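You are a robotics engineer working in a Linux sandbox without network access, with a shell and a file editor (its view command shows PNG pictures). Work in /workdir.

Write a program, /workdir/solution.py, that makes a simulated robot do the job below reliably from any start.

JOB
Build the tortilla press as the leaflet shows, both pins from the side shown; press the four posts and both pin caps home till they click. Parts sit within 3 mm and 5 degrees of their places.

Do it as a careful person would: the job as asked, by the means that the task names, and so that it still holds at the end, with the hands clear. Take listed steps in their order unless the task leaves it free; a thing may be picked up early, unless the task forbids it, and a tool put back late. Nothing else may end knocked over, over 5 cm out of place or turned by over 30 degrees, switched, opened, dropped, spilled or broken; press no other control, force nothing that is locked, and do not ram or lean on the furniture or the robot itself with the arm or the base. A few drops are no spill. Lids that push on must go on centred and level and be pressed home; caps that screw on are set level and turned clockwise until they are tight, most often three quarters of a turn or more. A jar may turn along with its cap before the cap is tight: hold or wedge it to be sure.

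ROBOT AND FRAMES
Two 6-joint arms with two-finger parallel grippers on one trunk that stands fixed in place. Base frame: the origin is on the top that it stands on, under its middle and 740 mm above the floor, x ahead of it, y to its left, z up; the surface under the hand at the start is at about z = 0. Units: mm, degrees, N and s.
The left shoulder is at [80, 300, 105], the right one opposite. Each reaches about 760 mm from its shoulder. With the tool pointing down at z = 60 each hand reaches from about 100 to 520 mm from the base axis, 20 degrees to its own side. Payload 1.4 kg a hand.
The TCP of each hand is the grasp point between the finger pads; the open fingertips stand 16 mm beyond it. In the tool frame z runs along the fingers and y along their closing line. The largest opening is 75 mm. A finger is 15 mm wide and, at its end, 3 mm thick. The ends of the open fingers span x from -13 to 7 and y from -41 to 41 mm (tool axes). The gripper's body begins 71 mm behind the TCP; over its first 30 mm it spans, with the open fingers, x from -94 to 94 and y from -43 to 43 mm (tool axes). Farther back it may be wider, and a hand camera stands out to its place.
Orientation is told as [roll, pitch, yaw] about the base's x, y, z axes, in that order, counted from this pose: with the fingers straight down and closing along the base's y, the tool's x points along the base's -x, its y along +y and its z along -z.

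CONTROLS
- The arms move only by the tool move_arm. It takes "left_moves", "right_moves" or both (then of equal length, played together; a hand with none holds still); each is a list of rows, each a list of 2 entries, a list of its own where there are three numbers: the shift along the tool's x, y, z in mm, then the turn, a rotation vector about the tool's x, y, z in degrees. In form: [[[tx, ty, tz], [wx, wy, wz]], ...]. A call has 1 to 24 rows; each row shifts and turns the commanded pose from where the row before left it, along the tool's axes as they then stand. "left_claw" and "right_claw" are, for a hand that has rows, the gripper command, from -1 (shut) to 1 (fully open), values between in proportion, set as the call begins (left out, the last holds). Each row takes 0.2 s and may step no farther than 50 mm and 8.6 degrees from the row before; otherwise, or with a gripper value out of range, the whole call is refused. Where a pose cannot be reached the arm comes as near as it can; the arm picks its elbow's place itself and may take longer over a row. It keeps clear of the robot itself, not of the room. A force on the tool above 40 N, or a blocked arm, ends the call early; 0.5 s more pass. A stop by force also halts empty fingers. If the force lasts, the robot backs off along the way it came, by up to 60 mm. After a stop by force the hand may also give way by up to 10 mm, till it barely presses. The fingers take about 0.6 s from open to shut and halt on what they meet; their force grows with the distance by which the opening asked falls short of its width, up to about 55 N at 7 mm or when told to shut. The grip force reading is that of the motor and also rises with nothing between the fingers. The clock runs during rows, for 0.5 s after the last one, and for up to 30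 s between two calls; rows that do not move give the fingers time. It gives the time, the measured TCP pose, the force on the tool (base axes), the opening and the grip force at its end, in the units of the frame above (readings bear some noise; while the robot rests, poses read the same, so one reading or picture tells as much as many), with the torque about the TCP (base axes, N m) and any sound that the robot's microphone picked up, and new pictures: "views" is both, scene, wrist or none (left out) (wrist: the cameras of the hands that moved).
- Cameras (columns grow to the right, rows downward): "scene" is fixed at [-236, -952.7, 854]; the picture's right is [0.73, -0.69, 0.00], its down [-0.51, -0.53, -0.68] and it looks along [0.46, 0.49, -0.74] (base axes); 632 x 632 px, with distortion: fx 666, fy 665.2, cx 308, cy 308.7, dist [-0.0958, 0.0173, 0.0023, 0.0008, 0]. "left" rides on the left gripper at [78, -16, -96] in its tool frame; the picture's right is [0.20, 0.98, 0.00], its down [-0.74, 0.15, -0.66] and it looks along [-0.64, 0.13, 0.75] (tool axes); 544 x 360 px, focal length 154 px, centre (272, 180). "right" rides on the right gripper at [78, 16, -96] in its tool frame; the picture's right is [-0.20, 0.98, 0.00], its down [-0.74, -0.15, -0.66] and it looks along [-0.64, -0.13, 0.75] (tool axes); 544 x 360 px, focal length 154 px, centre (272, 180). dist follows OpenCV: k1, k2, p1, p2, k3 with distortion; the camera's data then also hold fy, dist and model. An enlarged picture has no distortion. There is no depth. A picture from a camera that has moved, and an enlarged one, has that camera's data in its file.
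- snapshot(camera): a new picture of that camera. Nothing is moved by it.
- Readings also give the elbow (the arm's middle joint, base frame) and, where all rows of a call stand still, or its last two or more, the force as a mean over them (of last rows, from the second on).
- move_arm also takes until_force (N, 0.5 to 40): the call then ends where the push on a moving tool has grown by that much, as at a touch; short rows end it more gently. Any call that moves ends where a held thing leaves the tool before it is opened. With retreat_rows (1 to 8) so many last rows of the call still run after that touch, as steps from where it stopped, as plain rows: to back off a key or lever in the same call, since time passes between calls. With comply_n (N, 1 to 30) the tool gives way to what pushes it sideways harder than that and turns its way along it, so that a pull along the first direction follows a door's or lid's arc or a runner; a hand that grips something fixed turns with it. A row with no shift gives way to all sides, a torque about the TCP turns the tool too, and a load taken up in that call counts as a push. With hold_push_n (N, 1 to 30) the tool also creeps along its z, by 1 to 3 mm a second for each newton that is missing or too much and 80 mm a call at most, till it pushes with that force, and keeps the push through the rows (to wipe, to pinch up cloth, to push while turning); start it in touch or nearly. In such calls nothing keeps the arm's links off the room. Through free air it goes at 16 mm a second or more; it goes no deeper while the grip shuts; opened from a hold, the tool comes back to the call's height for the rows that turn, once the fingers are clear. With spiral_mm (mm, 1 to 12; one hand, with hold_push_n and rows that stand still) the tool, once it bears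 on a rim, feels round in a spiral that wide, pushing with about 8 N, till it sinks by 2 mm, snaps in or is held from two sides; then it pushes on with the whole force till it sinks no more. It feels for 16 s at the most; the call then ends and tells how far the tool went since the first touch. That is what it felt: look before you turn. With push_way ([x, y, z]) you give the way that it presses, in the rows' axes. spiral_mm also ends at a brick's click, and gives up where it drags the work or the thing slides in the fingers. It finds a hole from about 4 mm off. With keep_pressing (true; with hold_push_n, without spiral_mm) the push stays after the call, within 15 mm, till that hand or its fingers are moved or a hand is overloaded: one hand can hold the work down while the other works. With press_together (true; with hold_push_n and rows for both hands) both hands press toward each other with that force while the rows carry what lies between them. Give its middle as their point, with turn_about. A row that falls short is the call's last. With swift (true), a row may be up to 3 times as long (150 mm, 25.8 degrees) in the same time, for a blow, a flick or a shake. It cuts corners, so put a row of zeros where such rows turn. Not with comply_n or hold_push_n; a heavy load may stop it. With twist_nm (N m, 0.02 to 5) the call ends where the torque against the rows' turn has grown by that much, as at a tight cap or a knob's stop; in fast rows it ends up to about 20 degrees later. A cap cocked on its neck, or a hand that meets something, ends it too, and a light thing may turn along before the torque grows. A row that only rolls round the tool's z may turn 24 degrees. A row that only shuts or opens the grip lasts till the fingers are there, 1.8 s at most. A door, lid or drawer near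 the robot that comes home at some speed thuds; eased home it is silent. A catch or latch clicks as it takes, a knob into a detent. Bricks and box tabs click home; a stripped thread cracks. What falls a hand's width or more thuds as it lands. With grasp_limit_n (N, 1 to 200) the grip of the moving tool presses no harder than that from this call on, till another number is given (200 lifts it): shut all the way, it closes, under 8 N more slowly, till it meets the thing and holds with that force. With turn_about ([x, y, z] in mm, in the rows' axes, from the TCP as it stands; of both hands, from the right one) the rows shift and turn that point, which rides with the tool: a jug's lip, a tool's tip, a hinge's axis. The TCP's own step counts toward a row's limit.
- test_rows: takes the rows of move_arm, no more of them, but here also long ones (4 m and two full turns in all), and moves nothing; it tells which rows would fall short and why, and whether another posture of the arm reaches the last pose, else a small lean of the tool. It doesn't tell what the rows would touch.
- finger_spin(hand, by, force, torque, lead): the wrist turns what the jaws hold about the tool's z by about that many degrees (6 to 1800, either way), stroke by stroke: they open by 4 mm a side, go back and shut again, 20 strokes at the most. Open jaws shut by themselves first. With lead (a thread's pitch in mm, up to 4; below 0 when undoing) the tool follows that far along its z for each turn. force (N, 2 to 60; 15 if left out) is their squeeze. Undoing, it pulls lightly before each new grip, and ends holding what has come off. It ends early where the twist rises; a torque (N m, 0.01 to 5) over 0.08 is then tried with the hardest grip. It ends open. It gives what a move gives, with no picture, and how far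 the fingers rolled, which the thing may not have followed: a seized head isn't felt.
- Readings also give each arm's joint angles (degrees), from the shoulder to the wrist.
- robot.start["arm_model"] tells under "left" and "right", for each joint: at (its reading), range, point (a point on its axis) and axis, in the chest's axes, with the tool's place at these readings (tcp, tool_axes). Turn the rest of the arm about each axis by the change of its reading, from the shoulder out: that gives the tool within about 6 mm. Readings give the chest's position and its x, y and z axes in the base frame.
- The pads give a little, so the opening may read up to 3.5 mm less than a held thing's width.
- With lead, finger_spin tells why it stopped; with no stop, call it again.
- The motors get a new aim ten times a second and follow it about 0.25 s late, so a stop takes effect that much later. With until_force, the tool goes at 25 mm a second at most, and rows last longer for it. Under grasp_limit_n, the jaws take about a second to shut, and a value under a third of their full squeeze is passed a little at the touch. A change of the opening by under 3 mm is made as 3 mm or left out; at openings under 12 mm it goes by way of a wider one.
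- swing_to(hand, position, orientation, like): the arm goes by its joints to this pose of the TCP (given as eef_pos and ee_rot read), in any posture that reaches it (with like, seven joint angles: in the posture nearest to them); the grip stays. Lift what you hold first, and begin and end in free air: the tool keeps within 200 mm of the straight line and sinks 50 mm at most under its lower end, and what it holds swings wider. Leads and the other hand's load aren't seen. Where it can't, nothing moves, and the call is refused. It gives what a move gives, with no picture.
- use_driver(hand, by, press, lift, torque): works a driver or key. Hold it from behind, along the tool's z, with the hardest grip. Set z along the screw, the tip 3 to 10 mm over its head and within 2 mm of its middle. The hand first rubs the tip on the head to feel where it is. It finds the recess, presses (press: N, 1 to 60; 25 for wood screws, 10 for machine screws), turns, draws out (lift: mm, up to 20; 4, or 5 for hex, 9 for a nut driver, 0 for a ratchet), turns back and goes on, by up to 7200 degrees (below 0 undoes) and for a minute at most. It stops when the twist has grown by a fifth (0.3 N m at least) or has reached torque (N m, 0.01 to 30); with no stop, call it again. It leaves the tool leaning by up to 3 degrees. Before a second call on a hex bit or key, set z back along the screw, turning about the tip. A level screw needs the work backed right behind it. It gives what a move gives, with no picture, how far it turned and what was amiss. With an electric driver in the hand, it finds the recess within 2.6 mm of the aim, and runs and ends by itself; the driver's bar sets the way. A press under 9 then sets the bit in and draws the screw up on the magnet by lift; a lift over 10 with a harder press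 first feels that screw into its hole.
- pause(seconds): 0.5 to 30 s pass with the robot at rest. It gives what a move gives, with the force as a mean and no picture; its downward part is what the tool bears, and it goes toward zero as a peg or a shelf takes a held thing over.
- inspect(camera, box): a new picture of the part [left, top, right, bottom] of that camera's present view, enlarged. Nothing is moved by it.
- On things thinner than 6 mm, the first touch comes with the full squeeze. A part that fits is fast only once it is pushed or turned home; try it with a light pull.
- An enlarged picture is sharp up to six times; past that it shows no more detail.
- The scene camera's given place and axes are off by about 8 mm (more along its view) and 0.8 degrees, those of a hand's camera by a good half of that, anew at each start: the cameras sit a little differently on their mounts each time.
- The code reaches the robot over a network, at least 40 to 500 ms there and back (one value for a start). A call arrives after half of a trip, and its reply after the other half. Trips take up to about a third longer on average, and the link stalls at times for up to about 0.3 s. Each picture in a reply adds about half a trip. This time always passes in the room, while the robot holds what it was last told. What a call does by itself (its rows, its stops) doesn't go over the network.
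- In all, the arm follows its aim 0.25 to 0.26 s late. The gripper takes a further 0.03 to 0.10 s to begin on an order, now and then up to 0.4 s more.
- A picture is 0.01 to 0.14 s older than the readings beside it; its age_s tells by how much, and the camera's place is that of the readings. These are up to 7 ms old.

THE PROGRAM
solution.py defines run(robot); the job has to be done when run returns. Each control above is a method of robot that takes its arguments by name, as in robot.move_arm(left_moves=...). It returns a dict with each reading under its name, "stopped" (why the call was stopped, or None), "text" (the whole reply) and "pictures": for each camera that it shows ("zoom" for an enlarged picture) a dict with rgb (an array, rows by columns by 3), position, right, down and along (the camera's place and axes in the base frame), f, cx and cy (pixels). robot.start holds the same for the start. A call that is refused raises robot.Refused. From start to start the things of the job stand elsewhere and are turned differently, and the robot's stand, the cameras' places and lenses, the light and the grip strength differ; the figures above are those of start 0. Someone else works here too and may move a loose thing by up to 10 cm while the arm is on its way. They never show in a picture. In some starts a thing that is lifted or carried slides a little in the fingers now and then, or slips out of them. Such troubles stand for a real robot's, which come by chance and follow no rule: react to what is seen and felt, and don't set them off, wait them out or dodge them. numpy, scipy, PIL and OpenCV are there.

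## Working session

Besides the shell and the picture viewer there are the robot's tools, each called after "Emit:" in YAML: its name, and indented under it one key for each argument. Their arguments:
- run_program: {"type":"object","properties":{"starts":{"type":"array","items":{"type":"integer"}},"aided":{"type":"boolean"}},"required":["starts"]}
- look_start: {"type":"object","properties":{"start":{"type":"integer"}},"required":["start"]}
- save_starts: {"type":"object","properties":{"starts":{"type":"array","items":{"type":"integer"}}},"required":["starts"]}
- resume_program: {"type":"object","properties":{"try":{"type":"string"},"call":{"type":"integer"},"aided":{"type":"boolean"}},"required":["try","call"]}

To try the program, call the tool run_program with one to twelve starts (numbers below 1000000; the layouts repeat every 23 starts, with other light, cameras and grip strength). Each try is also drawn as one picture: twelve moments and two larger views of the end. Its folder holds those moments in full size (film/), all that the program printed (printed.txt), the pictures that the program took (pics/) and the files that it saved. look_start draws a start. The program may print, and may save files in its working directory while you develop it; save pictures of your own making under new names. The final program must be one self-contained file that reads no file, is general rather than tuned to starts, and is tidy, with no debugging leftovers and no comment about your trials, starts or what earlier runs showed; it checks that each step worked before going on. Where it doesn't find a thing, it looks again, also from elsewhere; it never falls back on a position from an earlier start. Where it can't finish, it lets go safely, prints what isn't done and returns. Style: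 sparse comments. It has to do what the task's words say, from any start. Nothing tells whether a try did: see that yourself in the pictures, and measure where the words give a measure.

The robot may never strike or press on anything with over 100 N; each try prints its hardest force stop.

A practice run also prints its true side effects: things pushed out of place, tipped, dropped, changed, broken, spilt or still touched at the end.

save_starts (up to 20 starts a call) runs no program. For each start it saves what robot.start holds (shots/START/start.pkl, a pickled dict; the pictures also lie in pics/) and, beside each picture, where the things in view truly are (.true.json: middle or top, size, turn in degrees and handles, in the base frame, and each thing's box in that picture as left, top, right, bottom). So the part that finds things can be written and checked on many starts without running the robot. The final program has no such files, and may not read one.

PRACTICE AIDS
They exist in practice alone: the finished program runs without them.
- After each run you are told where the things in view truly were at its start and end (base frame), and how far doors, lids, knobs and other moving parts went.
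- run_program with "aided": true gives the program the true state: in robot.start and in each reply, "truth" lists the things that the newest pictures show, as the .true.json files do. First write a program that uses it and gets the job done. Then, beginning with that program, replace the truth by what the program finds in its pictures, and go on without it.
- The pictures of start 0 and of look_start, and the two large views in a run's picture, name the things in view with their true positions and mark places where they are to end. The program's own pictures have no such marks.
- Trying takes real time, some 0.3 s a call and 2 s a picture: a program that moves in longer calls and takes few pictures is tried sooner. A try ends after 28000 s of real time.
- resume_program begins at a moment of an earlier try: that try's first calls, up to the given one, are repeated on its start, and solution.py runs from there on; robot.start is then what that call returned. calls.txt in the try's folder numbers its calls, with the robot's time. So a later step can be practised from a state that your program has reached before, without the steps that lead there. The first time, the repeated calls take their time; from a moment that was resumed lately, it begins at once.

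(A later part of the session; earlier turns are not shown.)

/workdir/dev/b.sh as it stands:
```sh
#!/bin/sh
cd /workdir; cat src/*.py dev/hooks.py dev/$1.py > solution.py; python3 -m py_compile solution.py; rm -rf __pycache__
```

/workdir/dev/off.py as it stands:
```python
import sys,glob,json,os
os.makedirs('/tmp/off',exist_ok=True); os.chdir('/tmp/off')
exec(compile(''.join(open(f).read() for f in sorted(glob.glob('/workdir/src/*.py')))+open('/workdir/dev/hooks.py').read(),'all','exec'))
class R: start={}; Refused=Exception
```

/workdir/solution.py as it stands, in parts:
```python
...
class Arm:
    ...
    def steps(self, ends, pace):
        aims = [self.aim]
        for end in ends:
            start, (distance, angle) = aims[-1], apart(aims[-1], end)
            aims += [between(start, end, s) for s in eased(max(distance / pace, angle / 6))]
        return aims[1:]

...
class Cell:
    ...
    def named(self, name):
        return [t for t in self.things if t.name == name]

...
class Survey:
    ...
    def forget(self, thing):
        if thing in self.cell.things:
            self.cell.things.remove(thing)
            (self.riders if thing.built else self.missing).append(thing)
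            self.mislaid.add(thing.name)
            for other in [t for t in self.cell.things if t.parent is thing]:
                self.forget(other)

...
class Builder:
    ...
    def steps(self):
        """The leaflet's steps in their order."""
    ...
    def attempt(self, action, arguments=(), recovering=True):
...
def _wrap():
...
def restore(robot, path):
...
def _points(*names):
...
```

```bash
cd /workdir; sed -n 231,600p src/i_job.py; cat src/j_run.py
```

```text
            return base.T @ shift(0, 0, z) @ seat @ inv(arm.grip)

        def off_centre():
            return np.abs(self.miss(post, seat)[:2]).max()

        def look():
            cell.observe(arm, [base], apply(base.T @ seat, [(0, 0, 15), (0, 0, 60)]), 70)

        cell.travel(arm, above(45))
        self.check_grip(arm)
        look()
        for _ in range(14):
            for _ in range(3):
                arm.arrive(above(SOCKET_DEPTH + 4), 12 * Z)
                if off_centre() < 1.2:
                    break
            self.check_grip(arm)
            look()
            if off_centre() < 1.3:
                arm.glide(above(6), 4, touching=True)
                if self.miss(post, seat)[2] < SOCKET_DEPTH - 4.5:
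                    break
                look()
        else:
            raise Trouble(f"the {name} does not find its socket")
        if not cell.press({arm: (above(0), apply(base.T @ seat, 0 * Z), -Z)}):
            raise Trouble(f"the {name} does not click")
        self.let_go(arm, step.grasp.opening, base, None)
        cell.things.remove(post)
        base.shape = base.shape.joined(post.shape, seat)

    def look_at_press(self, arm, *parts):
        cell, base = self.cell, self.base
        focus = np.vstack([t.corners() for t in (base, *parts, arm.held) if t])
        cell.observe(arm, [base, *parts], base.corners(), 10, cell.witness(None, base, focus, 10))

    def crookedness(self, part):
        """How far the hole of the lid or lever is off along the press, and its free end across."""
        bar = BARS[part.name]
        return np.array([self.miss(part, bar.seat, bar.x * X)[0], self.miss(part, bar.seat, -bar.x * X)[1]])

    def roll_in(self, arm, part):
        """Brings a bar between its posts, rolled, so that one lower edge goes in first and guides the other."""
        base, bar = self.base, BARS[part.name]

        def edge(side):
            return np.array([88 * np.sign(bar.x), -15 * side, bar.z - 12 - bar.seat[2, 3]])

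        def poised(aside, height, roll=12):
            return shift(0, aside * side, 27 + height) @ bar.seat @ about(edge(side), bar.pitch * Y) @ about(edge(side), roll * side * X)

        def tool(T):
            return base.T @ T @ inv(arm.grip)

        def look(T):
            self.check_grip(arm)
            self.look_at_press(arm)
            log('  roll', part.name, side, self.miss(part, T, edge(side)).round(1), self.miss(part, T, -edge(side)).round(1), arm.force)
            return self.miss(part, T, edge(side))

        slacks = {}
        for side in (-1, 1):
            slacks[side] = arm.chain.slack(arm.joints_for(tool(poised(0, 0))))
        side = max(slacks, key=slacks.get)
        self.cell.travel(arm, tool(shift(*bar.hover) @ bar.seat))
        look(shift(*bar.hover) @ bar.seat)
        ready, dipped = poised(4.5, bar.clear), poised(4.5, -4.5)
        for _ in range(4):
            for _ in range(6):
                for _ in range(3):
                    arm.arrive(tool(ready), base.T[:3, :3] @ (0.4 * bar.hover[0], 0, 10))
                    if (np.abs(self.miss(part, ready, edge(side))) < (1, 1.6, 3)).all():
                        break
                if (np.abs(look(ready)) < (1.3, 2, 3)).all():
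                    break
            arm.glide(tool(dipped), 6, touching=True)
            off = look(dipped)
            if off[2] < 5:
                extra = shift(0, -off[1], -max(off[2], 0))
                arm.trace([tool(extra @ T) for T in (dipped, poised(-4, -4.5), poised(-3.5, -5.5, 0), poised(-1, -14, 0))], 4)
                if look(poised(0, -14, 0))[2] < 7:
                    return
            arm.glide(tool(ready), 6, touching=True)
        raise Trouble(f"the {part.name} does not go between its posts")

    def set_down(self, arm, part, opening):
        base, bar, fix = self.base, BARS[part.name], np.zeros(2)
        scale = (0.3 if bar.x in self.pins else 1, 0.65)
        for _ in range(4):
            for _ in range(4):
                turn = about(bar.x * X, -np.degrees(fix[1] / bar.x / 2) * Z)
                arm.glide(base.T @ shift(fix[0], 0, 0.3) @ bar.seat @ turn @ inv(arm.grip), 3, touching=True)
                if np.abs(self.crookedness(part) * scale).max() < 0.7:
                    break
                fix = np.clip(fix - self.crookedness(part) * 0.8, -5, 5)
            self.check_grip(arm)
            self.look_at_press(arm)
            log('  set', part.name, fix.round(1), self.crookedness(part).round(1), self.miss(part, bar.seat).round(1), arm.force)
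            if np.abs(self.crookedness(part) * scale).max() < 1.1:
                break
        self.let_go(arm, opening, base, None)
        part.doubt = np.array([2, 2, 2, 1, 1, 1.0])
        self.look_at_press(arm, part)

    def turn_upright(self, part):
        """Rolls a bar that lies on its side so far that, let go, it tips onto its bottom."""
        up = np.sign(part.T[2, 1])
        tipped = about(-15 * up * Y, 30 * up * X)
        places = sorted(self.table_stations(part), key=lambda s: s.cost)[:40]
        step = self.fetch(part, side_grasps(up), lambda part: [], Station([s.poses[0] @ tipped for s in places]))
        self.put_down(part, step)
        part.T = step.target[1] @ inv(tipped)

    def lay(self, name):
        """Lays the lid or the lever between its posts, or puts it straight if it lies there already."""
        base, bar, part = self.base, BARS[name], self.bar(name)
        if abs(part.T[2, 1]) > 0.7:
            self.turn_upright(part)
        for tries in range(4):
            off = np.abs(self.miss(part, bar.seat, bar.x * X))
            inside = (off < (9, 3, 5)).all() and apart(part.T, base.T @ bar.seat)[1] < 8
            log('  lay', name, off.round(1), self.crookedness(part).round(1))
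            if inside and (np.abs(self.crookedness(part)) < np.add((1.6 + (bar.x in self.pins), 2.6), 0.4 * tries)).all():
                part.built = True
                return
            goal = Station([base.T @ bar.seat], [(0, 0, 40), base.T[:3, :3] @ bar.hover], price=lambda arm, tools: (tilt_of(tools) / 30) ** 2)
            step = self.fetch(part, fitting(part.shape, bar_grasps(*bar.hold)), self.table_stations, goal, 0 if inside else 38)
            if not inside:
                self.roll_in(step.arm, part)
            self.set_down(step.arm, part, step.grasp.opening)
        raise Trouble(f"the {name} does not lie straight")

    def review(self, name):
        """Takes a new look at the lid or the lever, and puts it straight if need be."""
        cell, part = self.cell, self.bar(name)
        for arm in cell.arms:
            cell.park(arm)
        arm = part.built and cell.overlook(self.base.middle(), 290)
        if arm:
            part.doubt = np.array([1.5, 2.5, 0.5, 0.3, 0.3, 1.2])
            self.look_at_press(arm, part)
        self.lay(name)

    def round_stations(self, part):
        out = []
        rest = shift(0, -30) @ about((0, 7.6, -8.9), -4 * X) if part.name == "pin" else np.eye(4)
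        levels = {0: [(x, y) for x in (-80, 0, 80) for y in (-140, 140)]}
        if part.name == "cap":
            levels[DECK + PLATE] = [(x, y) for x in (-35, 35) for y in (-50, 50)]
        for z, spots in levels.items():
            poses = self.base.T @ np.array([flat(x, y, yaw, z + 8.9) @ rest for x, y in spots for yaw in range(0, 360, 30)])
            out += [Station(spun(T, SPINS), cost=1.0 * (z > 0), on=self.base) for T in poses[self.vacant(part, poses, 14)]]
        return out

    def axle_station(self, seat, side, way, sight=1.0, alone=False):
        """A pin or cap at its seat, coming from one side; the hand's camera should look along it."""
        T, out = self.base.T @ seat, side * self.base.T[:3, 1]

        def price(arm, tools):
            ray = tools[..., :3, :] @ arm.mount[:, 3] - (T[:3, 3] - 40 * out)
            askew = np.degrees(np.arccos(ray @ out / np.linalg.norm(ray, axis=-1)))
            corners = tools[..., None, :3, :] @ np.column_stack([Planner.EXTREMES[:, :3], np.ones(4)])[:, :, None]
            beyond = (Planner.EXTREMES[:, 3] - (corners[..., 0] - self.base.T[:3, 3]) @ out).max(-1)
            fits = (arm.sign * out[1] > 0) & ((sight == 0) | (np.abs(tools[..., :3, 1] @ out) < 0.5)) & (alone | (beyond < -2))
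            return np.where(fits, sight * (askew / 45) ** 2, np.inf)

        return Station(spun(T, range(-45, 46, 5)), [way * out, way * out + 35 * Z], -12 * out * (not alone), price=price)

    def spin_of(self, step, seat):
        return seat @ pose(rot(Y * rotvec((self.base.T @ seat)[:3, :3].T @ step.target[1][:3, :3])[1]))

    def look_at_pin(self, arm, seat, eye, play):
        cell, base, pin = self.cell, self.base, arm.held
        self.check_grip(arm)
        focus = np.vstack([pin.corners(), apply(base.T @ seat, (0, 8, 0))])
        witness = cell.witness(eye, base, focus, 70) or eye and cell.witness(None, base, focus, 80)
        cell.observe(arm, [base], focus, 60, witness, play)
        if witness:
            arm.first_grip = arm.grip
        log('  pin', self.miss(pin, seat).round(1), self.miss(pin, seat, 84 * Y).round(1), arm.force, base.T[:2, 3])

    def aim_pin(self, arm, seat):
        """Puts the tip before the hole. The hand's own camera cannot see the pin's slope, so the other hand watches."""
        cell, base, pin = self.cell, self.base, arm.held
        play = Cell.IN_HAND * (1, 1, 1, 1, 0.45, 1)

        def at(out, up=0):
            return base.T @ shift(0, -out, up) @ seat @ inv(arm.grip)

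        cell.travel(arm, at(92, 35))
        self.check_grip(arm)
        shaft = np.vstack([apply(T, np.outer(range(40, 76, 5), Y)) for T in (pin.T, at(85) @ arm.grip)])
        ways = [unit(base.T[:3, :3] @ (x, y, -0.55)) for x in (-1, 1) for y in (-0.9, 0, 0.9)]
        eye = cell.overlook(shaft.mean(0), 330, ways, [cell.other(arm)], (shaft, pin))
        self.look_at_pin(arm, seat, eye, play)
        arm.glide(at(92))
        for tries in range(10):
            arm.arrive(at(81), -12 * base.T[:3, 1])
            self.look_at_pin(arm, seat, eye, play)
            if all(np.hypot(*self.miss(pin, seat, y * Y)[::2]) < most + 0.15 * tries for y, most in ((84, 1.2), (0, 1.8))):
                break
        return eye

    def slide_pin(self, arm, seat, eye, goal):
        """Moves the pin along the line it is on till it stands so far out; true if it does. Where it sticks, it is lined up anew and wiggled."""
        base, pin = self.base, arm.held

        def at(out):
            return arm.aim_for(base.T @ shift(0, -out) @ seat @ inv(arm.grip))

        out, stalls = -self.miss(pin, seat)[1], 0
        length, start, read = out - goal, arm.aim, arm.read
        end = start @ inv(arm.aim_for(arm.hand.T)) @ arm.aim_for(shift(*length * base.T[:3, 1]) @ arm.hand.T)
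        while (out - goal) * np.sign(length) > 4 + stalls / 2:
            if stalls == 5:
                return False
            stride, hole = min(abs(out - goal) + 1.5, 10 if stalls else 17), base.T @ seat
            if stalls:
                length, start, end, read = out - goal, at(out), at(goal), arm.read
                arm.send(arm.steps([between(start, end, -3 / abs(length))], 5), touching=True)
                arm.wiggle(between(start, end, stride / abs(length)), (0.7 + 0.8 * stalls) * base.T[:3, :3].T[::2])
            else:
                gone = (arm.read - read)[:3, 3] @ base.T[:3, 1] / length
                arm.send(arm.steps([between(start, end, gone + stride / abs(length))], 5), touching=True)
            base.doubt = np.array([2, 4, 0.2, 0.15, 0.15, 1.5])
            self.look_at_pin(arm, seat, eye, np.zeros(6))
            before, out = out, -self.miss(pin, seat)[1]
            dragged = apart(hole, base.T @ seat)[0]
            stalls = 0 if (before - out) * np.sign(length) - 2 * max(dragged - 1, 0) > 0.45 * stride else stalls + 1
        return True

    def fit_pin(self, name):
        """Puts a pin most of the way through; the rest is done together with its cap."""
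        if self.failed:
            self.review(name)
        base, pin, x = self.base, self.find("pin"), BARS[name].x
        seat = shift(x, -POST_Y - 15.6, BARS[name].z)

        def inside():
            return all(np.hypot(*self.miss(pin, seat, y * Y)[::2]) < 12 for y in (0, 84)) and self.miss(pin, seat)[1] > -66

        started = inside()
        step = self.fetch(pin, pin_grasps(), self.round_stations, self.axle_station(shift(0, -16) @ seat, -1, 70, alone=True), 0 if started else 38)
        arm, seat = step.arm, self.spin_of(step, seat)
        eye = None if started else self.aim_pin(arm, seat)
        try:
            if not self.slide_pin(arm, seat, eye, 16):
                self.slide_pin(arm, seat, eye, 90)
                raise Trouble("the pin does not go through")
        finally:
            if inside():
                pin.T = base.T @ shift(0, self.miss(pin, seat)[1]) @ seat
                self.let_go(arm, step.grasp.opening, base, None)
            elif self.holds(arm):
                arm.glide(shift(*-15 * base.T[:3, 1]) @ arm.hand.T, 5, touching=True)
        pin.built, self.pins[x] = True, pin

    def plan_backing(self, pin, home, cap, goal):
        """Chooses how a hand bears against the pin's head so that it and the hand at the cap leave each other room."""
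        back = self.axle_station(home, -1, 30, 0)
        back.force, goal.force = FIRM * self.base.T[:3, 1], -FIRM * self.base.T[:3, 1]
        for part, grasps, station, opposite in ((cap, cap_grasps(), goal, back), (pin, head_pushes(), back, goal)):
            step = Planner(self.cell, part, grasps, [station] * 2).solve()[0]
            opposite.helper = station.postures(step.arm, step.target[1] @ step.grasp.T)
        return step.arm, self.spin_of(step, home) @ step.grasp.T

    def fit_cap(self, name):
        cell, base, cap, x, z = self.cell, self.base, self.find("cap"), BARS[name].x, BARS[name].z
        pin = self.pins[x]
        seat, home = shift(x, POST_Y + 18, z), shift(x, -POST_Y - 15.6, z)
        goal = self.axle_station(seat, 1, 25)
        goal.opening = 25
        backer, bearing = self.plan_backing(pin, home, cap, goal)
        step = self.fetch(cap, cap_grasps(), self.round_stations, goal)
        arm, seat = step.arm, self.spin_of(step, seat)

        def at(out, up=0):
            return base.T @ shift(0, out, up) @ seat @ inv(arm.grip)

        def look():
            self.check_grip(arm)
            focus = np.vstack([cap.corners(), apply(base.T @ seat, (0, -10, 0))])
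            cell.observe(arm, [base], focus, 70, cell.witness(None, base, focus, 80))
            log('  cap', self.miss(cap, seat, -9 * Y).round(1), arm.force, backer.force, base.T[:2, 3])

        def backing_at(out, up=0):
            return base.T @ shift(0, -out, up) @ bearing

        def pressed_home():
            for _ in range(10):
                arm.arrive(at(16), 12 * base.T[:3, 1])
                look()
                if np.hypot(*self.miss(cap, seat, -9 * Y)[::2]) < 1.6:
                    break
            arm.glide(at(5), 3, touching=True)
            way = base.T[:3, 1]
            if cell.press({arm: (at(0), apply(base.T @ seat, 0 * Y), -way), backer: (backing_at(0), apply(base.T @ home, -8 * Y), way)}):
                return True
            base.doubt = np.array([3, 4, 0.2, 0.15, 0.15, 1.5])
            arm.glide(at(20), 5, touching=True)

        cell.travel(arm, at(28, 35))
        look()
        arm.glide(at(28))
        behind = max(9 - self.miss(pin, home)[1], 25)
        cell.travel(backer, backing_at(behind, 30), 0)
        for up in (0, None):
            cell.observe(backer, [base], pin.corners(), 70, cell.witness(None, base, pin.corners(), 80))
            if up is not None:
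                backer.settle(backing_at(behind, up), 8, 2)
        backer.glide(backing_at(0), 4, touching=True)
        pin.T = base.T @ home
        try:
            cap.built = any(pressed_home() for _ in range(4))
        finally:
            span = apart(arm.hand.T, backer.hand.T)[0]
            backer.glide(backing_at(25), 8, touching=True)
            self.caught = apart(arm.hand.T, backer.hand.T)[0] < span + 10
            log('  span', apart(arm.hand.T, backer.hand.T)[0] - span)
            if cap.built:
                self.let_go(arm, goal.opening, base, None)
            else:
                arm.glide(at(28), 8, touching=True)
        if self.caught:
            raise Trouble(f"the {backer.side} hand is caught on the pin and stays there")
        if not cap.built:
            raise Trouble("the cap does not click")
        backer.lift(35)

    def steps(self):
        """The leaflet's steps in their order."""
        out = [("finding the parts", self.prepare, ())]
        out += [(f"the {label} {name}", self.fit_post, (name, side)) for name in POSTS for label, side in (("left", 1), ("right", -1))]
        for name in BARS:
            out += [(f"the {name}", self.lay, (name,)), (f"the {name}'s pin", self.fit_pin, (name,)),
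                    (f"the {name}'s cap", self.fit_cap, (name,)), (f"the check of the {name}", self.review, (name,))]
        return out

    def attempt(self, action, arguments=(), recovering=True):
        self.failed, patience, trouble = [], 12, None
        while patience > 0 and not self.caught:
            try:
                if trouble and recovering:
                    self.recover(trouble)
                action(*arguments)
                self.aimed = None
                return True
            except Exception as error:
                print(f"Trouble: {error}.")
                trouble, patience = error, patience - (6 if isinstance(error, Missing) else 1)
        return False


def run(robot):
    builder = Builder(Cell(robot))
    steps = builder.steps()
    while steps and builder.attempt(*steps[0][1:]):
        steps.pop(0)
    builder.attempt(builder.withdraw, recovering=False)
    print("Not done: " + ", ".join(step[0] for step in steps) + "." if steps else "The press is built.")
```

```bash
cd /workdir; cat dev/hooks.py dev/full.py dev/st.py dev/r127.py; cat /tmp/fk.out
```

```text
import pickle, time, os, traceback, sys
np.set_printoptions(precision=2, suppress=True, linewidth=200)
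LOG = open('log.txt', 'w')
STATE = dict(calls=0, obs=0, t0=time.time(), pics=[])
DUMP = True
cv2.setNumThreads(1)


def log(*a):
    print(f"[{STATE['calls']}]", *a, file=LOG, flush=True)


def _draw(view, things):
    im = np.ascontiguousarray(view.rgb).copy()
    for t in things:
        s = view.samples(t, 5)
        if len(s[0]) < 1: continue
        tr = edge_rows(view, t, s, 0.8)[2]
        for u, w in zip(view.project(apply(t.T, s[0])), tr):
            cv2.circle(im, tuple(int(v) for v in u * 16), 14, (0, 255, 0) if w > .5 else (255, 0, 255), -1, cv2.LINE_AA, 4)
    return im


class Spy:
    def __init__(s, robot):
        s._r = robot; s.start = robot.start; s.Refused = robot.Refused

    def __getattr__(s, n):
        if n.startswith('_'): raise AttributeError(n)
        f = getattr(s._r, n)

        def g(**k):
            STATE['calls'] += 1
            r = f(**k)
            if n == 'move_arm':
                extra = [l for l in r['text'].split('\n') if not l.startswith(('left_', 'right_', 'chest', 't:', 'left joints', 'right joints'))]
                for h in ('left', 'right'):
                    if h + '_moves' in k:
                        log('   mv', h[0], len(k[h + '_moves']), 't', r['t'], r[h + '_eef_pos'], 'F', r[h + '_force'], 'gap', r[h + '_finger_gap'],
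                            {a: np.round(b, 2).tolist() for a, b in k.items() if 'moves' not in a} or '', r['stopped'] or '', extra or '')
            if n == 'test_rows' and ('meet' in r['text'] or 'no clear' in r['text'] or len(k) > 1): log('   test', *[(a[0], len(b)) for a, b in k.items()], r['text'][-150:])
            if n == 'inspect': STATE['pics'] = STATE['pics'][-3:] + [{a: b for a, b in r['pictures']['zoom'].items() if a != 'rgb'}]
            if r.get('truth'): STATE['truth'] = r['truth']
            return r
        return g

    def __getstate__(s): return {}


def _wrap():
    observe, match, zoom, solve, fingers = Cell.observe, Cell.match, Cell.zoom, Planner.solve, Cell.find_fingers
    os.makedirs('obs', exist_ok=True)
    seen = []

    def zoom2(self, *a, **k):
        v = zoom(self, *a, **k); seen.append(v); return v

    def match2(self, *a, **k):
        r = match(self, *a, **k); STATE['m'].append(f'{r.merit:.2f} {r.agreed:.2f} {r.seen:.2f} {r.worst.name}'); return r

    def observe2(self, arm, resting, focus, margin=10, witness=None, play=Cell.IN_HAND):
        seen.clear(); STATE['m'] = []; STATE['obs'] += 1
        things = resting + [arm.held] * bool(arm.held)
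        was = [inv(arm.hand.T) @ t.T for t in things]
        if DUMP:
            with open(f"obs/{STATE['calls'] + 1:04d}.pkl", 'wb') as f: _P(f).dump((self, arm, resting, focus, margin, witness and witness.carrier))
        try:
            return observe(self, arm, resting, focus, margin, witness, play)
        finally:
            log('obs', arm.side[0] + 'w' * bool(witness), STATE['m'], *[f"{t.name}: {twist(inv(w) @ inv(arm.hand.T) @ t.T).round(1)}" for t, w in zip(things, was)])
            for i, v in enumerate(seen + [witness] * bool(witness)):
                cv2.imwrite(f"obs/o{STATE['calls']:04d}_{i}.jpg", _draw(v, things)[:, :, ::-1], [1, 88])
            if DUMP:
                with open(f"obs/{STATE['calls']:04d}.pics", 'wb') as f: pickle.dump(STATE['pics'][-2:], f)

    def solve2(self):
        t = time.time(); steps = solve(self)
        log('plan', self.part.name, f'{self.total:.1f} {time.time() - t:.1f}s', *[describe(s) for s in steps])
        return steps

    def fingers2(self, arm):
        m = arm.mount; r = fingers(self, arm); log('fingers', arm.side, r, twist(inv(m) @ arm.mount)); return r

    examine, recover = Survey.examine, Builder.recover

    def examine2(self, view, *a, **k):
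        t = time.time(); before = list(self.cell.things)
        with open(f"obs/v{STATE['calls']:04d}.pkl", 'wb') as f: _P(f).dump((self, view.carrier, view.mount, dict(f=view.f, cx=view.centre[0] + .5, cy=view.centre[1] + .5)))
        cv2.imwrite(f"obs/v{STATE['calls']:04d}.png", view.rgb[:, :, ::-1])
        import fcntl
        with open('/tmp/off_lock%d' % (os.getpid() % 2 if view.size[0] > 1000 else os.getpid()), 'w') as lock:
            fcntl.flock(lock, fcntl.LOCK_EX); examine(self, view, *a, **k); view.distances = None
        log('examined', view.rgb.shape[:2], f'{time.time() - t:.0f}s', [(t.name, *t.middle().round()[:2].astype(int).tolist()) for t in self.cell.things if t not in before])
        cv2.imwrite(f"obs/o{STATE['calls']:04d}_s.jpg", _draw(view, self.cell.things)[:, :, ::-1], [1, 88])

    def recover2(self, trouble):
        log('TROUBLE', trouble, [f'{fr.name}:{fr.lineno}' for fr in traceback.extract_tb(trouble.__traceback__)])
        recover(self, trouble)

    Survey.examine, Builder.recover = examine2, recover2
    Cell.observe, Cell.match, Cell.zoom, Planner.solve, Cell.find_fingers = observe2, match2, zoom2, solve2, fingers2


def describe(s):
    a, b = s.source[1] @ s.grasp.T, s.target[1] @ s.grasp.T
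    return f"| {s.arm.side[0]} w{s.grasp.width}/{s.grasp.opening} tilt {tilt_of(a) * np.sign(a[2, 0] + 1e-6):.0f}>{tilt_of(b) * np.sign(b[2, 0] + 1e-6):.0f} to {b[:3, 3].round()}"


NAMES = {'press base': 'base', 'press lid': 'lid', 'press lever': 'lever', 'hinge pin': 'pin', 'pin cap': 'cap', 'pin board': 'board', 'post rack': 'rack', 'gift crate': 'crate', 'cactus jelly jar': 'jar', 'tortilla press leaflet': 'leaflet'}


def true_parts(truth):
    out = []
    for t in truth:
        n, (x, y, z), yaw = NAMES.get(t['name'], t['name']), t['centre'], t['yaw']
        if n not in KINDS: continue
        if n in POSTS:
            w, h, _ = POSTS[n]
            T = flat(x, y, yaw + 270, 8) @ pose(rot(X * 90)) @ shift(0, 0, -h / 2) if t['tilt'] > 45 else flat(x, y, yaw + 90, z - h / 2)
        else:
            T = {'pin': flat(x, y, yaw, z) @ shift(0, -38), 'cap': flat(x, y, yaw + 180, z)}.get(n, flat(x, y, yaw + 90) @ shift({'lid': -13, 'lever': -10.5}.get(n, 0)))
        out.append(Part(n, KINDS[n].shape, T))
        if n not in ROUND: out[-1].floor = 0
    return out


def from_truth(cell, truth):
    cell.things += true_parts(truth)
    if not cell.named('board'):
        p = cell.named('cap')[0]
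        cell.things.append(Part('board', KINDS['board'].shape, p.T @ shift(*-np.array(CAP_PLACES[0])))); cell.things[-1].floor = 0
    for p in cell.named('pin') + cell.named('cap'): p.parent = cell.named('board')[0]




class _P(pickle.Pickler):
    def persistent_id(s, o):
        if isinstance(o, type) and globals().get(o.__name__) is o and o.__module__ == __name__: return o.__name__
        if isinstance(o, Shape) and hasattr(o, 'key'): return o.key
        if isinstance(o, Shape) and any(o is k.shape for k in KINDS.values()): return ('_kind', ([n for n, k in KINDS.items() if k.shape is o][0],))
        if isinstance(o, np.ndarray) and o.ndim == 3 and o.dtype == np.uint8: return ('_blank', o.shape)
        if isinstance(o, Spy) or isinstance(o, View) or callable(o) and getattr(o, '__name__', '') in ('<lambda>', 'price'): return 'None'


class _U(pickle.Unpickler):
    def persistent_load(s, n): return globals().get(n) if isinstance(n, str) else globals()[n[0]](*n[1])


def _kind(n): return KINDS[n].shape


def _blank(*shape): return np.zeros(shape, np.uint8)


def _keyed(n, f):
    def g(*a):
        s = f(*a); s.key = (n, a); return s
    return g


for _n in [n for n in list(globals()) if n.endswith('_shape') and n != 'finger_shape']: globals()[_n] = _keyed(_n, globals()[_n])


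def checkpoint(name, obj):
    log('checkpoint', name)
    with open(f'cp_{STATE["calls"]:04d}_{name}.pkl', 'wb') as f: _P(f).dump(obj)


def restore(robot, path):
    import glob
    path = sorted(glob.glob('/workdir/runs/' + path))[-1]
    obj = _U(open(path, 'rb')).load()
    STATE['calls'] = int(os.path.basename(path)[3:7])
    obj[0].cell.robot = Spy(robot)
    for t in obj[0].cell.things: t.name = NAMES.get(t.name, t.name)
    return obj


def _points(*names):
    def wrapped(n, f):
        def g(self, *a):
            checkpoint(n, (self, *a))
            return f(self, *a)
        return g
    for n in names: setattr(Builder, n, wrapped(n, getattr(Builder, n)))


def dev_scene(cell, base):
    v = cell.zoom(None, base.corners(), 40)
    T = search([v], base, [(shift(*base.middle()), [15, 15, 8, .6, .6, 1.])], 3000)
    cell.scene.T = base.T @ inv(T) @ cell.scene.T
    log('scene', fit([(v, base)], [cell.scene], [Tie(None, cell.scene, shift(*base.middle()), [10, 10, 10, .8, .8, .8])]))
_run = run
def run(robot):
    _wrap(); _points('fit_post', 'lay', 'review', 'fit_pin', 'fit_cap')
    try: _run(Spy(robot))
    except Exception: traceback.print_exc(file=sys.stdout); traceback.print_exc(file=LOG)
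    log('END', f"{time.time() - STATE['t0']:.0f}s", f'cpu {time.process_time():.0f}s', 'MB', __import__('resource').getrusage(0).ru_maxrss // 1024)
_run = run
DROPS = [('tall post', 4), ('tall post', 4), (('lid', 'lever', 'lever'), 1), (('pin', 'cap'), 2)]
def run(robot):
    _wrap(); _points('fit_post', 'lay', 'review', 'fit_pin', 'fit_cap')
    rng = np.random.default_rng(int(1000 * np.abs(robot.start['left_force'] + robot.start['right_eef_pos']).sum()))
    plan, lifts = {}, {}
    for name, among in DROPS:
        name = name if isinstance(name, str) else name[rng.integers(len(name))]
        plan.setdefault(name, set()).add(int(rng.integers(among)))
    log('drop plan', plan)
    follow, pick, find = Arm.follow, Builder.pick, Builder.recover

    def pick2(self, part, step, lift):
        ok = pick(self, part, step, lift)
        if ok and lift:
            k = lifts[part.name] = lifts.get(part.name, -1) + 1
            STATE['armed'] = k in plan.get(part.name, ())
        return ok

    def follow2(self, path, gap=None):
        if not (self.held and STATE.pop('armed', None)):
            return follow(self, path, gap)
        send = self.send
        def cut(aims, gap=None, **o):
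            k = int(rng.integers(0, min(7, len(aims))))
            if k: send(aims[:k], gap)
            log('DROP', self.held.name, 'row', k, 'of', len(aims), self.held.middle().round())
            send([self.aim] * 3, min(self.gap + 14, 75), touching=True)
            reply = send([self.aim] * 3, 0, touching=True)
            self.aim = self.read; STATE['dropped'] = self.held.name
            return dict(reply, stopped='left the tool')
        self.send = cut
        try: return follow(self, path, gap)
        finally: del self.send

    def recover2(self, trouble):
        find(self, trouble)
        name = STATE.get('dropped')
        if name:
            log('FOUND', [(t.middle().round().tolist(), t.floor) for t in self.cell.named(name) if not t.built], 'TRUE', [(np.round(t['centre']).tolist(), round(t['yaw']), round(t['tilt'])) for t in STATE.get('truth', []) if NAMES.get(t['name'], t['name']) == name])

    Arm.follow, Builder.pick, Builder.recover = follow2, pick2, recover2
    try: _run(Spy(robot))
    except Exception: traceback.print_exc(file=sys.stdout); traceback.print_exc(file=LOG)
    log('END', f"{time.time() - STATE['t0']:.0f}s", f'cpu {time.process_time():.0f}s', 'MB', __import__('resource').getrusage(0).ru_maxrss // 1024)
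def run(robot):
    _wrap()
    b, name = restore(robot, '039_start127/cp_0292_fit_pin.pkl')
    aim = Builder.aim_pin
    def aim2(self, arm, seat):
        eye = aim(self, arm, seat)
        if not STATE.get('done'):
            STATE['done'] = 1
            arm.arrive(self.base.T @ shift(0, -81) @ about(apply(seat, 84 * Y), 3.0 * Z) @ seat @ inv(arm.grip), -12 * self.base.T[:3, 1])
            self.look_at_pin(arm, seat, eye, np.zeros(6))
        return eye
    Builder.aim_pin = aim2
    print(b.attempt(b.fit_pin, (name,)))
```

```bash
cd /workdir; sleep 240; cat /tmp/fk.out; cat dev/fk.sh; pgrep -fa fake.py
```

```text
0 [ 289. -369.] [55, -115] 21s lid 7 r-5>-5 | pin 14 r-16>-7 | cap 7 r-14>-14 bl-61 | lever 7 r-5>-5 | pin 14 r-16>-5 | cap 12 r-15>-15 bl-55
1 [345. -28.] [130, -55] 24s lid 16 l0>0,r-20>-20 | pin 9 r15>5 | cap 9 r-43>-43 bl-40 | lever 16 l0>0,l-20>-20 | pin 11 r16>5 | cap 8 r18>18 bl-40
2 [ 346. -217.] [55, -55] 19s lid 7 r-5>-5 | pin 12 r21>16 | cap 7 r-14>-14 bl-46 | lever 8 r-15>-15 | pin 12 r21>18 | cap 7 r-11>-11 bl-40
3 [345.  71.] [55, -70] 21s lid 14 l0>0,l-10>-10 | pin 8 r-15>-18 | cap 9 r-48>-48 bl-40 | lever 7 l-10>-10 | pin 8 r-10>-10 | cap 8 r27>27 bl-40
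4 [340.  70.] [55, -115] 18s lid 7 l-10>-10 | pin 8 r-15>-18 | cap 9 r-48>-48 bl-40 | lever 7 l-10>-10 | pin 8 r-10>-10 | cap 9 r-42>-42 bl-40
5 [359.  68.] [55, -55] 26s lid 15 l0>0,l-10>-10 | pin 8 r-20>-22 | cap 9 r-50>-50 bl-40 | lever 7 l-15>-15 | pin 8 r-10>-10 | cap 9 r-42>-42 bl-40
6 [ 358. -328.] [55, -55] 17s lid 7 r-5>-5 | pin 13 r15>10 | cap 7 r-14>-14 bl-61 | lever 7 r-5>-5 | pin 13 r15>5 | cap 7 r-11>-11 bl-48
7 [357.  23.] [55, -55] 24s lid 15 l0>0,l-15>-15 | pin 8 r-15>-18 | cap 9 r-50>-50 bl-40 | lever 8 l-15>-15 | pin 8 r-15>-15 | cap 9 r-42>-42 bl-40
8 [ 318. -221.] [55, -55] 17s lid 7 r-5>-5 | pin 12 r21>16 | cap 7 r-14>-14 bl-46 | lever 8 r-20>-20 | pin 12 r21>21 | cap 8 r11>11 bl-40
9 [343. -10.] [55, -55] 20s lid 11 l-15>-15 | pin 8 r15>10 | cap 9 r-43>-43 bl-40 | lever 8 l-20>-20 | pin 9 r15>0 | cap 8 r18>18 bl-40
10 [340.  70.] [55, -55] 20s lid 7 l-10>-10 | pin 8 r-15>-18 | cap 9 r-48>-48 bl-40 | lever 7 l-10>-10 | pin 8 r-15>-15 | cap 9 r-42>-42 bl-40
11 [340.  70.] [55, -55] 18s lid 7 l-10>-10 | pin 8 r-15>-18 | cap 9 r-48>-48 bl-40 | lever 7 l-10>-10 | pin 8 r-10>-10 | cap 9 r-42>-42 bl-40
12 [ 340. -330.] [55, -130] 18s lid 7 r-5>-5 | pin 15 r-18>-11 | cap 7 r-14>-14 bl-58 | lever 9 r-25>-25 | pin 15 r-18>-10 | cap 7 r-14>-14 bl-47
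13 [340.  70.] [55, -55] 18s lid 7 l-10>-10 | pin 8 r-15>-18 | cap 9 r-48>-48 bl-40 | lever 7 l-10>-10 | pin 8 r-10>-10 | cap 9 r-42>-42 bl-40
14 [297. -17.] [55, -55] 20s lid 8 l-15>-15 | pin 8 r15>5 | cap 9 r-42>-42 bl-40 | lever 15 l-10>-10,l-15>-15 | pin 9 r15>0 | cap 7 r14>14 bl-40
15 [ 340. -130.] [55, -55] 20s lid 7 r-10>-10 | pin 11 r25>20 | cap 9 r-42>-42 bl-40 | lever 13 r-35>-35 | pin 11 r25>22 | cap 7 r10>10 bl-40
16 [356.  81.] [130, -55] 23s lid 14 l0>0,l-10>-10 | pin 8 r-20>-22 | cap 9 r-50>-50 bl-40 | lever 7 l-10>-10 | pin 8 r-10>-10 | cap 9 r-43>-43 bl-40
17 [340.  20.] [55, -70] 17s lid 8 l-15>-15 | pin 8 r-10>-14 | cap 9 r-44>-44 bl-40 | lever 8 l-15>-15 | pin 8 r-5>-5 | cap 9 r22>22 bl-40
18 [ 337. -238.] [55, -55] 18s lid 7 r-5>-5 | pin 12 r21>16 | cap 7 r-14>-14 bl-46 | lever 9 r-20>-20 | pin 12 r21>21 | cap 7 r-11>-11 bl-40
19 [340. -30.] [55, -55] 19s lid 8 l-20>-20 | pin 8 r15>5 | cap 9 r-42>-42 bl-40 | lever 10 l-20>-20 | pin 9 r15>0 | cap 8 r18>18 bl-40
20 [ 328. -121.] [55, -55] 17s lid 7 r-10>-10 | pin 10 r16>5 | cap 9 r-42>-42 bl-40 | lever 10 r-30>-30 | pin 11 r29>27 | cap 7 r10>10 bl-40
21 [300.  93.] [130, -55] 25s lid 14 l0>0,l-5>-5 | pin 15 r0>4,l-11>-15 | cap 7 l10>10 br-40 | lever 16 l-20>-20,l-5>-5 | pin 15 r0>4,l-11>-16 | cap 9 l-42>-42 br-40
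22 [334.  31.] [55, -55] 18s lid 15 l0>0,l-15>-15 | pin 8 r-15>-16 | cap 9 r-44>-44 bl-40 | lever 7 l-15>-15 | pin 8 r-10>-10 | cap 9 r36>36 bl-40
#!/bin/sh
cd /workdir; (python3 dev/${F:-fake}.py 0 1 2 3 4 5 6 7 8 9 10 > /tmp/a.txt 2>&1 & python3 dev/${F:-fake}.py 11 12 13 14 15 16 17 18 19 20 21 22 > /tmp/b.txt 2>&1; wait); cat /tmp/a.txt /tmp/b.txt | sed 's/no hand can bring the [a-z ]* to its place@fetch,solve2,solve/NOPLAN/g'
```

```bash
cd /workdir; ls runs | tail -12; for s in 152 139 159 147; do ls runs/042_start$s | grep cp_ | tail -4 | tr '\n' ' '; echo; grep -E "DROP|FOUND|TROUBLE" runs/042_start$s/log.txt | cut -c1-220 | tail -22 | head -8; done
```

```text
039_start136
039_start137
040_start127
041_start127
042_start138
042_start139
042_start140
042_start141
042_start144
042_start147
042_start152
042_start159
cp_0772_lay.pkl cp_0809_lay.pkl cp_0850_lay.pkl cp_0873_lay.pkl 
[554] TROUBLE the left hand was stopped on its way ['attempt:2357', 'g:2558', 'lay:2139', 'fetch:2006', 'put_down:1936', 'travel:1151']
[590] FOUND [([540.0, 252.0, 25.0], 0)] TRUE [([544.0, 268.0, 15.0], -150, 90)]
[593] TROUBLE the lever is not seen where it was expected ['attempt:2357', 'g:2558', 'lay:2139', 'fetch:2002', 'pick2:2581', 'pick:1903', 'observe2:2442', 'observe:1021']
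[613] FOUND [([542.0, 249.0, 28.0], None)] TRUE [([544.0, 268.0, 15.0], -150, 90)]
[624] TROUBLE the lever is not seen where it was expected ['attempt:2357', 'g:2558', 'lay:2139', 'fetch:2002', 'pick2:2581', 'pick:1919', 'check_grip:1835']
[651] FOUND [([547.0, 249.0, 31.0], None)] TRUE [([549.0, 271.0, 15.0], -151, 90)]
[654] TROUBLE the lever is not seen where it was expected ['attempt:2357', 'g:2558', 'lay:2139', 'fetch:2002', 'pick2:2581', 'pick:1903', 'observe2:2442', 'observe:1021']
[674] FOUND [([547.0, 251.0, 25.0], 0)] TRUE [([549.0, 271.0, 15.0], -151, 90)]
cp_0729_lay.pkl cp_0747_fit_pin.pkl cp_0747_review.pkl cp_0752_lay.pkl 
[505] TROUBLE the right hand was stopped on its way ['attempt:2357', 'g:2558', 'fit_pin:2257', 'aim_pin:2202', 'travel:1151']
[517] FOUND [([203.0, -364.0, 23.0], None), ([280.0, -331.0, 17.0], np.float64(8.0))] TRUE [([200.0, -365.0, 22.0], 11, 90), ([274.0, -334.0, 15.0], 56, 94)]
[526] TROUBLE no hand can bring the pin to its place ['attempt:2357', 'g:2558', 'fit_pin:2255', 'fetch:1998', 'plan:1986', 'solve2:2451', 'solve:1796']
[540] FOUND [([203.0, -363.0, 23.0], None), ([278.0, -332.0, 17.0], np.float64(8.0))] TRUE [([200.0, -365.0, 22.0], 11, 90), ([274.0, -334.0, 15.0], 56, 94)]
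[549] TROUBLE no hand can bring the pin to its place ['attempt:2357', 'g:2558', 'fit_pin:2255', 'fetch:1998', 'plan:1986', 'solve2:2451', 'solve:1796']
[563] FOUND [([204.0, -363.0, 23.0], None), ([278.0, -332.0, 17.0], np.float64(8.0))] TRUE [([200.0, -365.0, 22.0], 11, 90), ([274.0, -334.0, 15.0], 56, 94)]
[572] TROUBLE no hand can bring the pin to its place ['attempt:2357', 'g:2558', 'fit_pin:2255', 'fetch:1998', 'plan:1986', 'solve2:2451', 'solve:1796']
[586] FOUND [([204.0, -363.0, 23.0], None), ([278.0, -331.0, 17.0], np.float64(8.0))] TRUE [([200.0, -365.0, 22.0], 11, 90), ([274.0, -334.0, 15.0], 56, 94)]
cp_0769_lay.pkl cp_0798_fit_pin.pkl cp_0798_review.pkl cp_0803_lay.pkl 
[439] TROUBLE the right hand was stopped on its way ['attempt:2357', 'g:2558', 'fit_pin:2255', 'fetch:2006', 'put_down:1936', 'travel:1151']
[459] FOUND [([238.0, -257.0, 23.0], None), ([314.0, -189.0, 9.0], np.float64(0.0))] TRUE [([233.0, -260.0, 22.0], -2, 90), ([311.0, -195.0, 12.0], 169, 99)]
[481] TROUBLE no hand can bring the pin to its place ['attempt:2357', 'g:2558', 'fit_pin:2255', 'fetch:1998', 'plan:1986', 'solve2:2451', 'solve:1796']
[492] FOUND [([238.0, -257.0, 23.0], None), ([310.0, -190.0, 9.0], np.float64(0.0))] TRUE [([233.0, -260.0, 22.0], -2, 90), ([311.0, -195.0, 12.0], 169, 99)]
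[515] TROUBLE no hand can bring the pin to its place ['attempt:2357', 'g:2558', 'fit_pin:2255', 'fetch:1998', 'plan:1986', 'solve2:2451', 'solve:1796']
[526] FOUND [([238.0, -257.0, 23.0], None), ([310.0, -191.0, 9.0], np.float64(0.0))] TRUE [([233.0, -260.0, 22.0], -2, 90), ([311.0, -195.0, 12.0], 169, 99)]
[549] TROUBLE no hand can bring the pin to its place ['attempt:2357', 'g:2558', 'fit_pin:2255', 'fetch:1998', 'plan:1986', 'solve2:2451', 'solve:1796']
[560] FOUND [([238.0, -257.0, 23.0], None), ([310.0, -191.0, 9.0], np.float64(0.0))] TRUE [([233.0, -260.0, 22.0], -2, 90), ([311.0, -195.0, 12.0], 169, 99)]
cp_0597_fit_pin.pkl cp_0615_fit_pin.pkl cp_0633_fit_pin.pkl cp_0651_fit_pin.pkl 
[453] TROUBLE no hand can bring the pin to its place ['attempt:2357', 'g:2558', 'fit_pin:2255', 'fetch:1998', 'plan:1986', 'solve2:2451', 'solve:1796']
[471] FOUND [] TRUE [([239.0, -36.0, 54.0], 91, 0), ([238.0, 11.0, 54.0], -89, 0)]
[475] TROUBLE no hand can bring the pin to its place ['attempt:2357', 'g:2558', 'fit_pin:2255', 'fetch:1998', 'plan:1986', 'solve2:2451', 'solve:1796']
[489] FOUND [] TRUE [([239.0, -36.0, 54.0], 91, 0), ([238.0, 11.0, 54.0], -89, 0)]
[493] TROUBLE no hand can bring the pin to its place ['attempt:2357', 'g:2558', 'fit_pin:2255', 'fetch:1998', 'plan:1986', 'solve2:2451', 'solve:1796']
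[507] FOUND [] TRUE [([239.0, -36.0, 54.0], 91, 0), ([238.0, 11.0, 54.0], -89, 0)]
[511] TROUBLE no hand can bring the pin to its place ['attempt:2357', 'g:2558', 'fit_pin:2255', 'fetch:1998', 'plan:1986', 'solve2:2451', 'solve:1796']
[525] FOUND [] TRUE [([239.0, -36.0, 54.0], 91, 0), ([238.0, 11.0, 54.0], -89, 0)]
```

```bash
cd /workdir; ls runs/042_start152 | grep cp_ | tr '\n' ' '; ls runs/042_start139 | grep cp_ | tr '\n' ' '; ls runs/042_start159 | grep cp_ | tr '\n' ' '
cat > dev/rs_t.py <<'E'
def run(robot):
    _wrap(); _points('fit_post', 'lay', 'review', 'fit_pin', 'fit_cap')
    b, *args = restore(robot, '@CP@')
    b.awkward = set()
    for n in @FORGET@:
        for t in [t for t in b.cell.named(n) if not t.built]: b.survey.forget(t)
    for label, action, a in [s for s in b.steps() if s[0] in @STEPS@]:
        print(label, b.attempt(action, a))
    b.attempt(b.withdraw, recovering=False)
E
cat > dev/rs.sh <<'E'
#!/bin/sh
# rs.sh CP FORGET STEPS
cd /workdir; python3 - "$1" "$2" "$3" <<'P'
import sys
s = open('dev/rs_t.py').read().replace('@CP@', sys.argv[1]).replace('@FORGET@', repr([v for v in sys.argv[2].split(',') if v])).replace('@STEPS@', repr(sys.argv[3].split(',')))
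open('dev/rs.py', 'w').write(s)
P
sh dev/b.sh rs
E
sh dev/rs.sh 042_start152/cp_0590_lay.pkl lever "the lever"; tail -9 solution.py; sed -n '590,592p' runs/042_start152/calls.txt | cut -c1-200
```

```text
cp_0067_fit_post.pkl cp_0127_fit_post.pkl cp_0194_fit_post.pkl cp_0261_fit_post.pkl cp_0333_fit_post.pkl cp_0380_lay.pkl cp_0422_fit_pin.pkl cp_0463_fit_cap.pkl cp_0527_review.pkl cp_0536_lay.pkl cp_0590_lay.pkl cp_0613_lay.pkl cp_0651_lay.pkl cp_0674_lay.pkl cp_0700_lay.pkl cp_0723_lay.pkl cp_0746_lay.pkl cp_0772_lay.pkl cp_0809_lay.pkl cp_0850_lay.pkl cp_0873_lay.pkl cp_0104_fit_post.pkl cp_0153_fit_post.pkl cp_0196_fit_post.pkl cp_0260_fit_post.pkl cp_0293_fit_post.pkl cp_0330_fit_post.pkl cp_0387_lay.pkl cp_0422_lay.pkl cp_0489_fit_pin.pkl cp_0517_fit_pin.pkl cp_0517_review.pkl cp_0522_lay.pkl cp_0540_fit_pin.pkl cp_0540_review.pkl cp_0545_lay.pkl cp_0563_fit_pin.pkl cp_0563_review.pkl cp_0568_lay.pkl cp_0586_fit_pin.pkl cp_0586_review.pkl cp_0591_lay.pkl cp_0609_fit_pin.pkl cp_0609_review.pkl cp_0614_lay.pkl cp_0632_fit_pin.pkl cp_0632_review.pkl cp_0637_lay.pkl cp_0655_fit_pin.pkl cp_0655_review.pkl cp_0660_lay.pkl cp_0678_fit_pin.pkl cp_0678_review.pkl cp_0683_lay.pkl cp_0701_fit_pin.pkl cp_0701_review.pkl cp_0706_lay.pkl cp_0724_fit_pin.pkl cp_0724_review.pkl cp_0729_lay.pkl cp_0747_fit_pin.pkl cp_0747_review.pkl cp_0752_lay.pkl cp_0046_fit_post.pkl cp_0095_fit_post.pkl cp_0147_fit_post.pkl cp_0225_fit_post.pkl cp_0268_fit_post.pkl cp_0292_fit_post.pkl cp_0357_lay.pkl cp_0421_fit_pin.pkl cp_0459_fit_pin.pkl cp_0459_review.pkl cp_0464_lay.pkl cp_0492_fit_pin.pkl cp_0492_review.pkl cp_0497_lay.pkl cp_0526_fit_pin.pkl cp_0526_review.pkl cp_0531_lay.pkl cp_0560_fit_pin.pkl cp_0560_review.pkl cp_0565_lay.pkl cp_0594_fit_pin.pkl cp_0594_review.pkl cp_0599_lay.pkl cp_0628_fit_pin.pkl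 cp_0628_review.pkl cp_0633_lay.pkl cp_0662_fit_pin.pkl cp_0662_review.pkl cp_0667_lay.pkl cp_0696_fit_pin.pkl cp_0696_review.pkl cp_0701_lay.pkl cp_0730_fit_pin.pkl cp_0730_review.pkl cp_0735_lay.pkl cp_0764_fit_pin.pkl cp_0764_review.pkl cp_0769_lay.pkl cp_0798_fit_pin.pkl cp_0798_review.pkl cp_0803_lay.pkl def run(robot):
    _wrap(); _points('fit_post', 'lay', 'review', 'fit_pin', 'fit_cap')
    b, *args = restore(robot, '042_start152/cp_0590_lay.pkl')
    b.awkward = set()
    for n in ['lever']:
        for t in [t for t in b.cell.named(n) if not t.built]: b.survey.forget(t)
    for label, action, a in [s for s in b.steps() if s[0] in ['the lever']]:
        print(label, b.attempt(action, a))
    b.attempt(b.withdraw, recovering=False)
590 861.8 s move_arm
591 865.7 s test_rows
592 870.1 s move_arm
```

Emit:
resume_program:
  try: "042_start152"
  call: 590
  aided: true

```text
start 152: the program ran to its end; ended at 986 s after 86 calls; force stops 0; side effects: none; picture: runs/043_start152/film.png
truly, at the start (base frame, mm): press base middle [297.0, -17.0, 14.0], turned -89.0 degrees; press lid middle [242.0, 235.0, 21.0], turned -91.0 degrees; press lever middle [502.0, 240.0, 25.0], turned 25.0 degrees; hinge pin middle [199.0, -368.0, 22.0], turned 2.0 degrees; hinge pin middle [254.0, -365.0, 22.0], turned 2.0 degrees; short post middle [148.0, -226.0, 8.0], turned 109.0 degrees; short post middle [227.0, -257.0, 8.0], turned -60.0 degrees; tall post middle [425.0, -280.0, 8.0], turned 59.0 degrees; tall post middle [79.0, -86.0, 8.0], turned -148.0 degrees; pin cap middle [305.0, -324.0, 17.0], turned -178.0 degrees; pin cap middle [308.0, -384.0, 17.0], turned -178.0 degrees; cactus jelly jar middle [320.0, 395.0, 41.0], turned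 -90.0 degrees; pin board middle [254.0, -361.0, 11.0], turned -88.0 degrees; post rack middle [258.0, -190.0, 10.0], turned -90.0 degrees; cactus jelly jar middle [210.0, 395.0, 41.0], turned -90.0 degrees; tortilla press leaflet middle [596.0, -124.0, 133.0], turned -90.0 degrees
truly, at the end (base frame, mm): press base middle [297.0, -18.0, 14.0], turned -89.0 degrees; press lid middle [310.0, -17.0, 48.0], turned -89.0 degrees; press lever middle [307.0, -18.0, 94.0], turned -88.0 degrees; hinge pin middle [200.0, -368.0, 22.0], turned 3.0 degrees; hinge pin middle [397.0, -18.0, 56.0], turned -178.0 degrees; short post middle [398.0, -40.0, 42.0], turned -88.0 degrees; short post middle [397.0, 8.0, 42.0], turned -89.0 degrees; tall post middle [194.0, -44.0, 54.0], turned -89.0 degrees; tall post middle [193.0, 3.0, 54.0], turned 91.0 degrees; pin cap middle [396.0, 25.0, 56.0], turned -178.0 degrees; pin cap middle [312.0, -383.0, 17.0], turned 3.0 degrees; gift crate middle [347.0, 565.0, 20.0], turned -90.0 degrees; pin board middle [254.0, -361.0, 11.0], turned -87.0 degrees; cactus jelly jar middle [210.0, 395.0, 41.0], turned -90.0 degrees; cactus jelly jar middle [320.0, 395.0, 41.0], turned -90.0 degrees; post rack middle [258.0, -190.0, 10.0], turned -90.0 degrees
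the lever True
```

```bash
cd /workdir; grep -E "plan|TROUBLE|lay|set|roll|examined|survey" runs/043_start152/log.txt | cut -c1-200
```

```text
[590] checkpoint lay
[599] examined (1712, 1809) 5s []
[602] survey ['lever'] [540. 252.  25.] left
[605] examined (477, 544) 3s [('lever', 555, 256)]
[607] plan lever 13.3 0.9s | l w24/33 tilt 10>61 to [542. 252.  26.]
[624]   lay lever [292.  168.2  68.8] [292.  348.8]
[624] plan lever 9.1 0.0s | l w30/46 tilt -25>-25 to [310. -23.  91.]
[640]   roll lever -1 [-4.7  1.2 -2. ] [-4.3  3.5 -4.2] [ 2.7 -6.3  1.6]
[643]   roll lever -1 [ 2.5  1.8 -1.1] [ 2.8  3.4 -0.1] [ 3.4 -3.3  0.4]
[648]   roll lever -1 [-0.6 -1.   0.3] [-0.7 -1.1  0.4] [ 0.7 -0.9 -0.1]
[651]   roll lever -1 [-0.  -0.4 -0.8] [-0.  -0.2 -0.3] [-2.1  3.3 -1.7]
[654]   roll lever -1 [ 1.7 -0.1  1.9] [2.1 1.  3.7] [ 0.1 -0.6  3.7]
[660]   set lever [-5.   0.4] [2.3 0.7] [2.3 0.6 1.3] [ 3.8 -2.5  5.8]
[665]   set lever [-2.9  0.5] [-2.4 -0.2] [-2.4 -0.5  1.5] [-2.9  4.4 -1.9]
[669]   set lever [-1.7 -0. ] [-1.1  0. ] [-1.1 -0.4  0.3] [-2.9  4.  -2.5]
[673]   lay lever [1.2 0.3 0.2] [-1.2  0.1]
```

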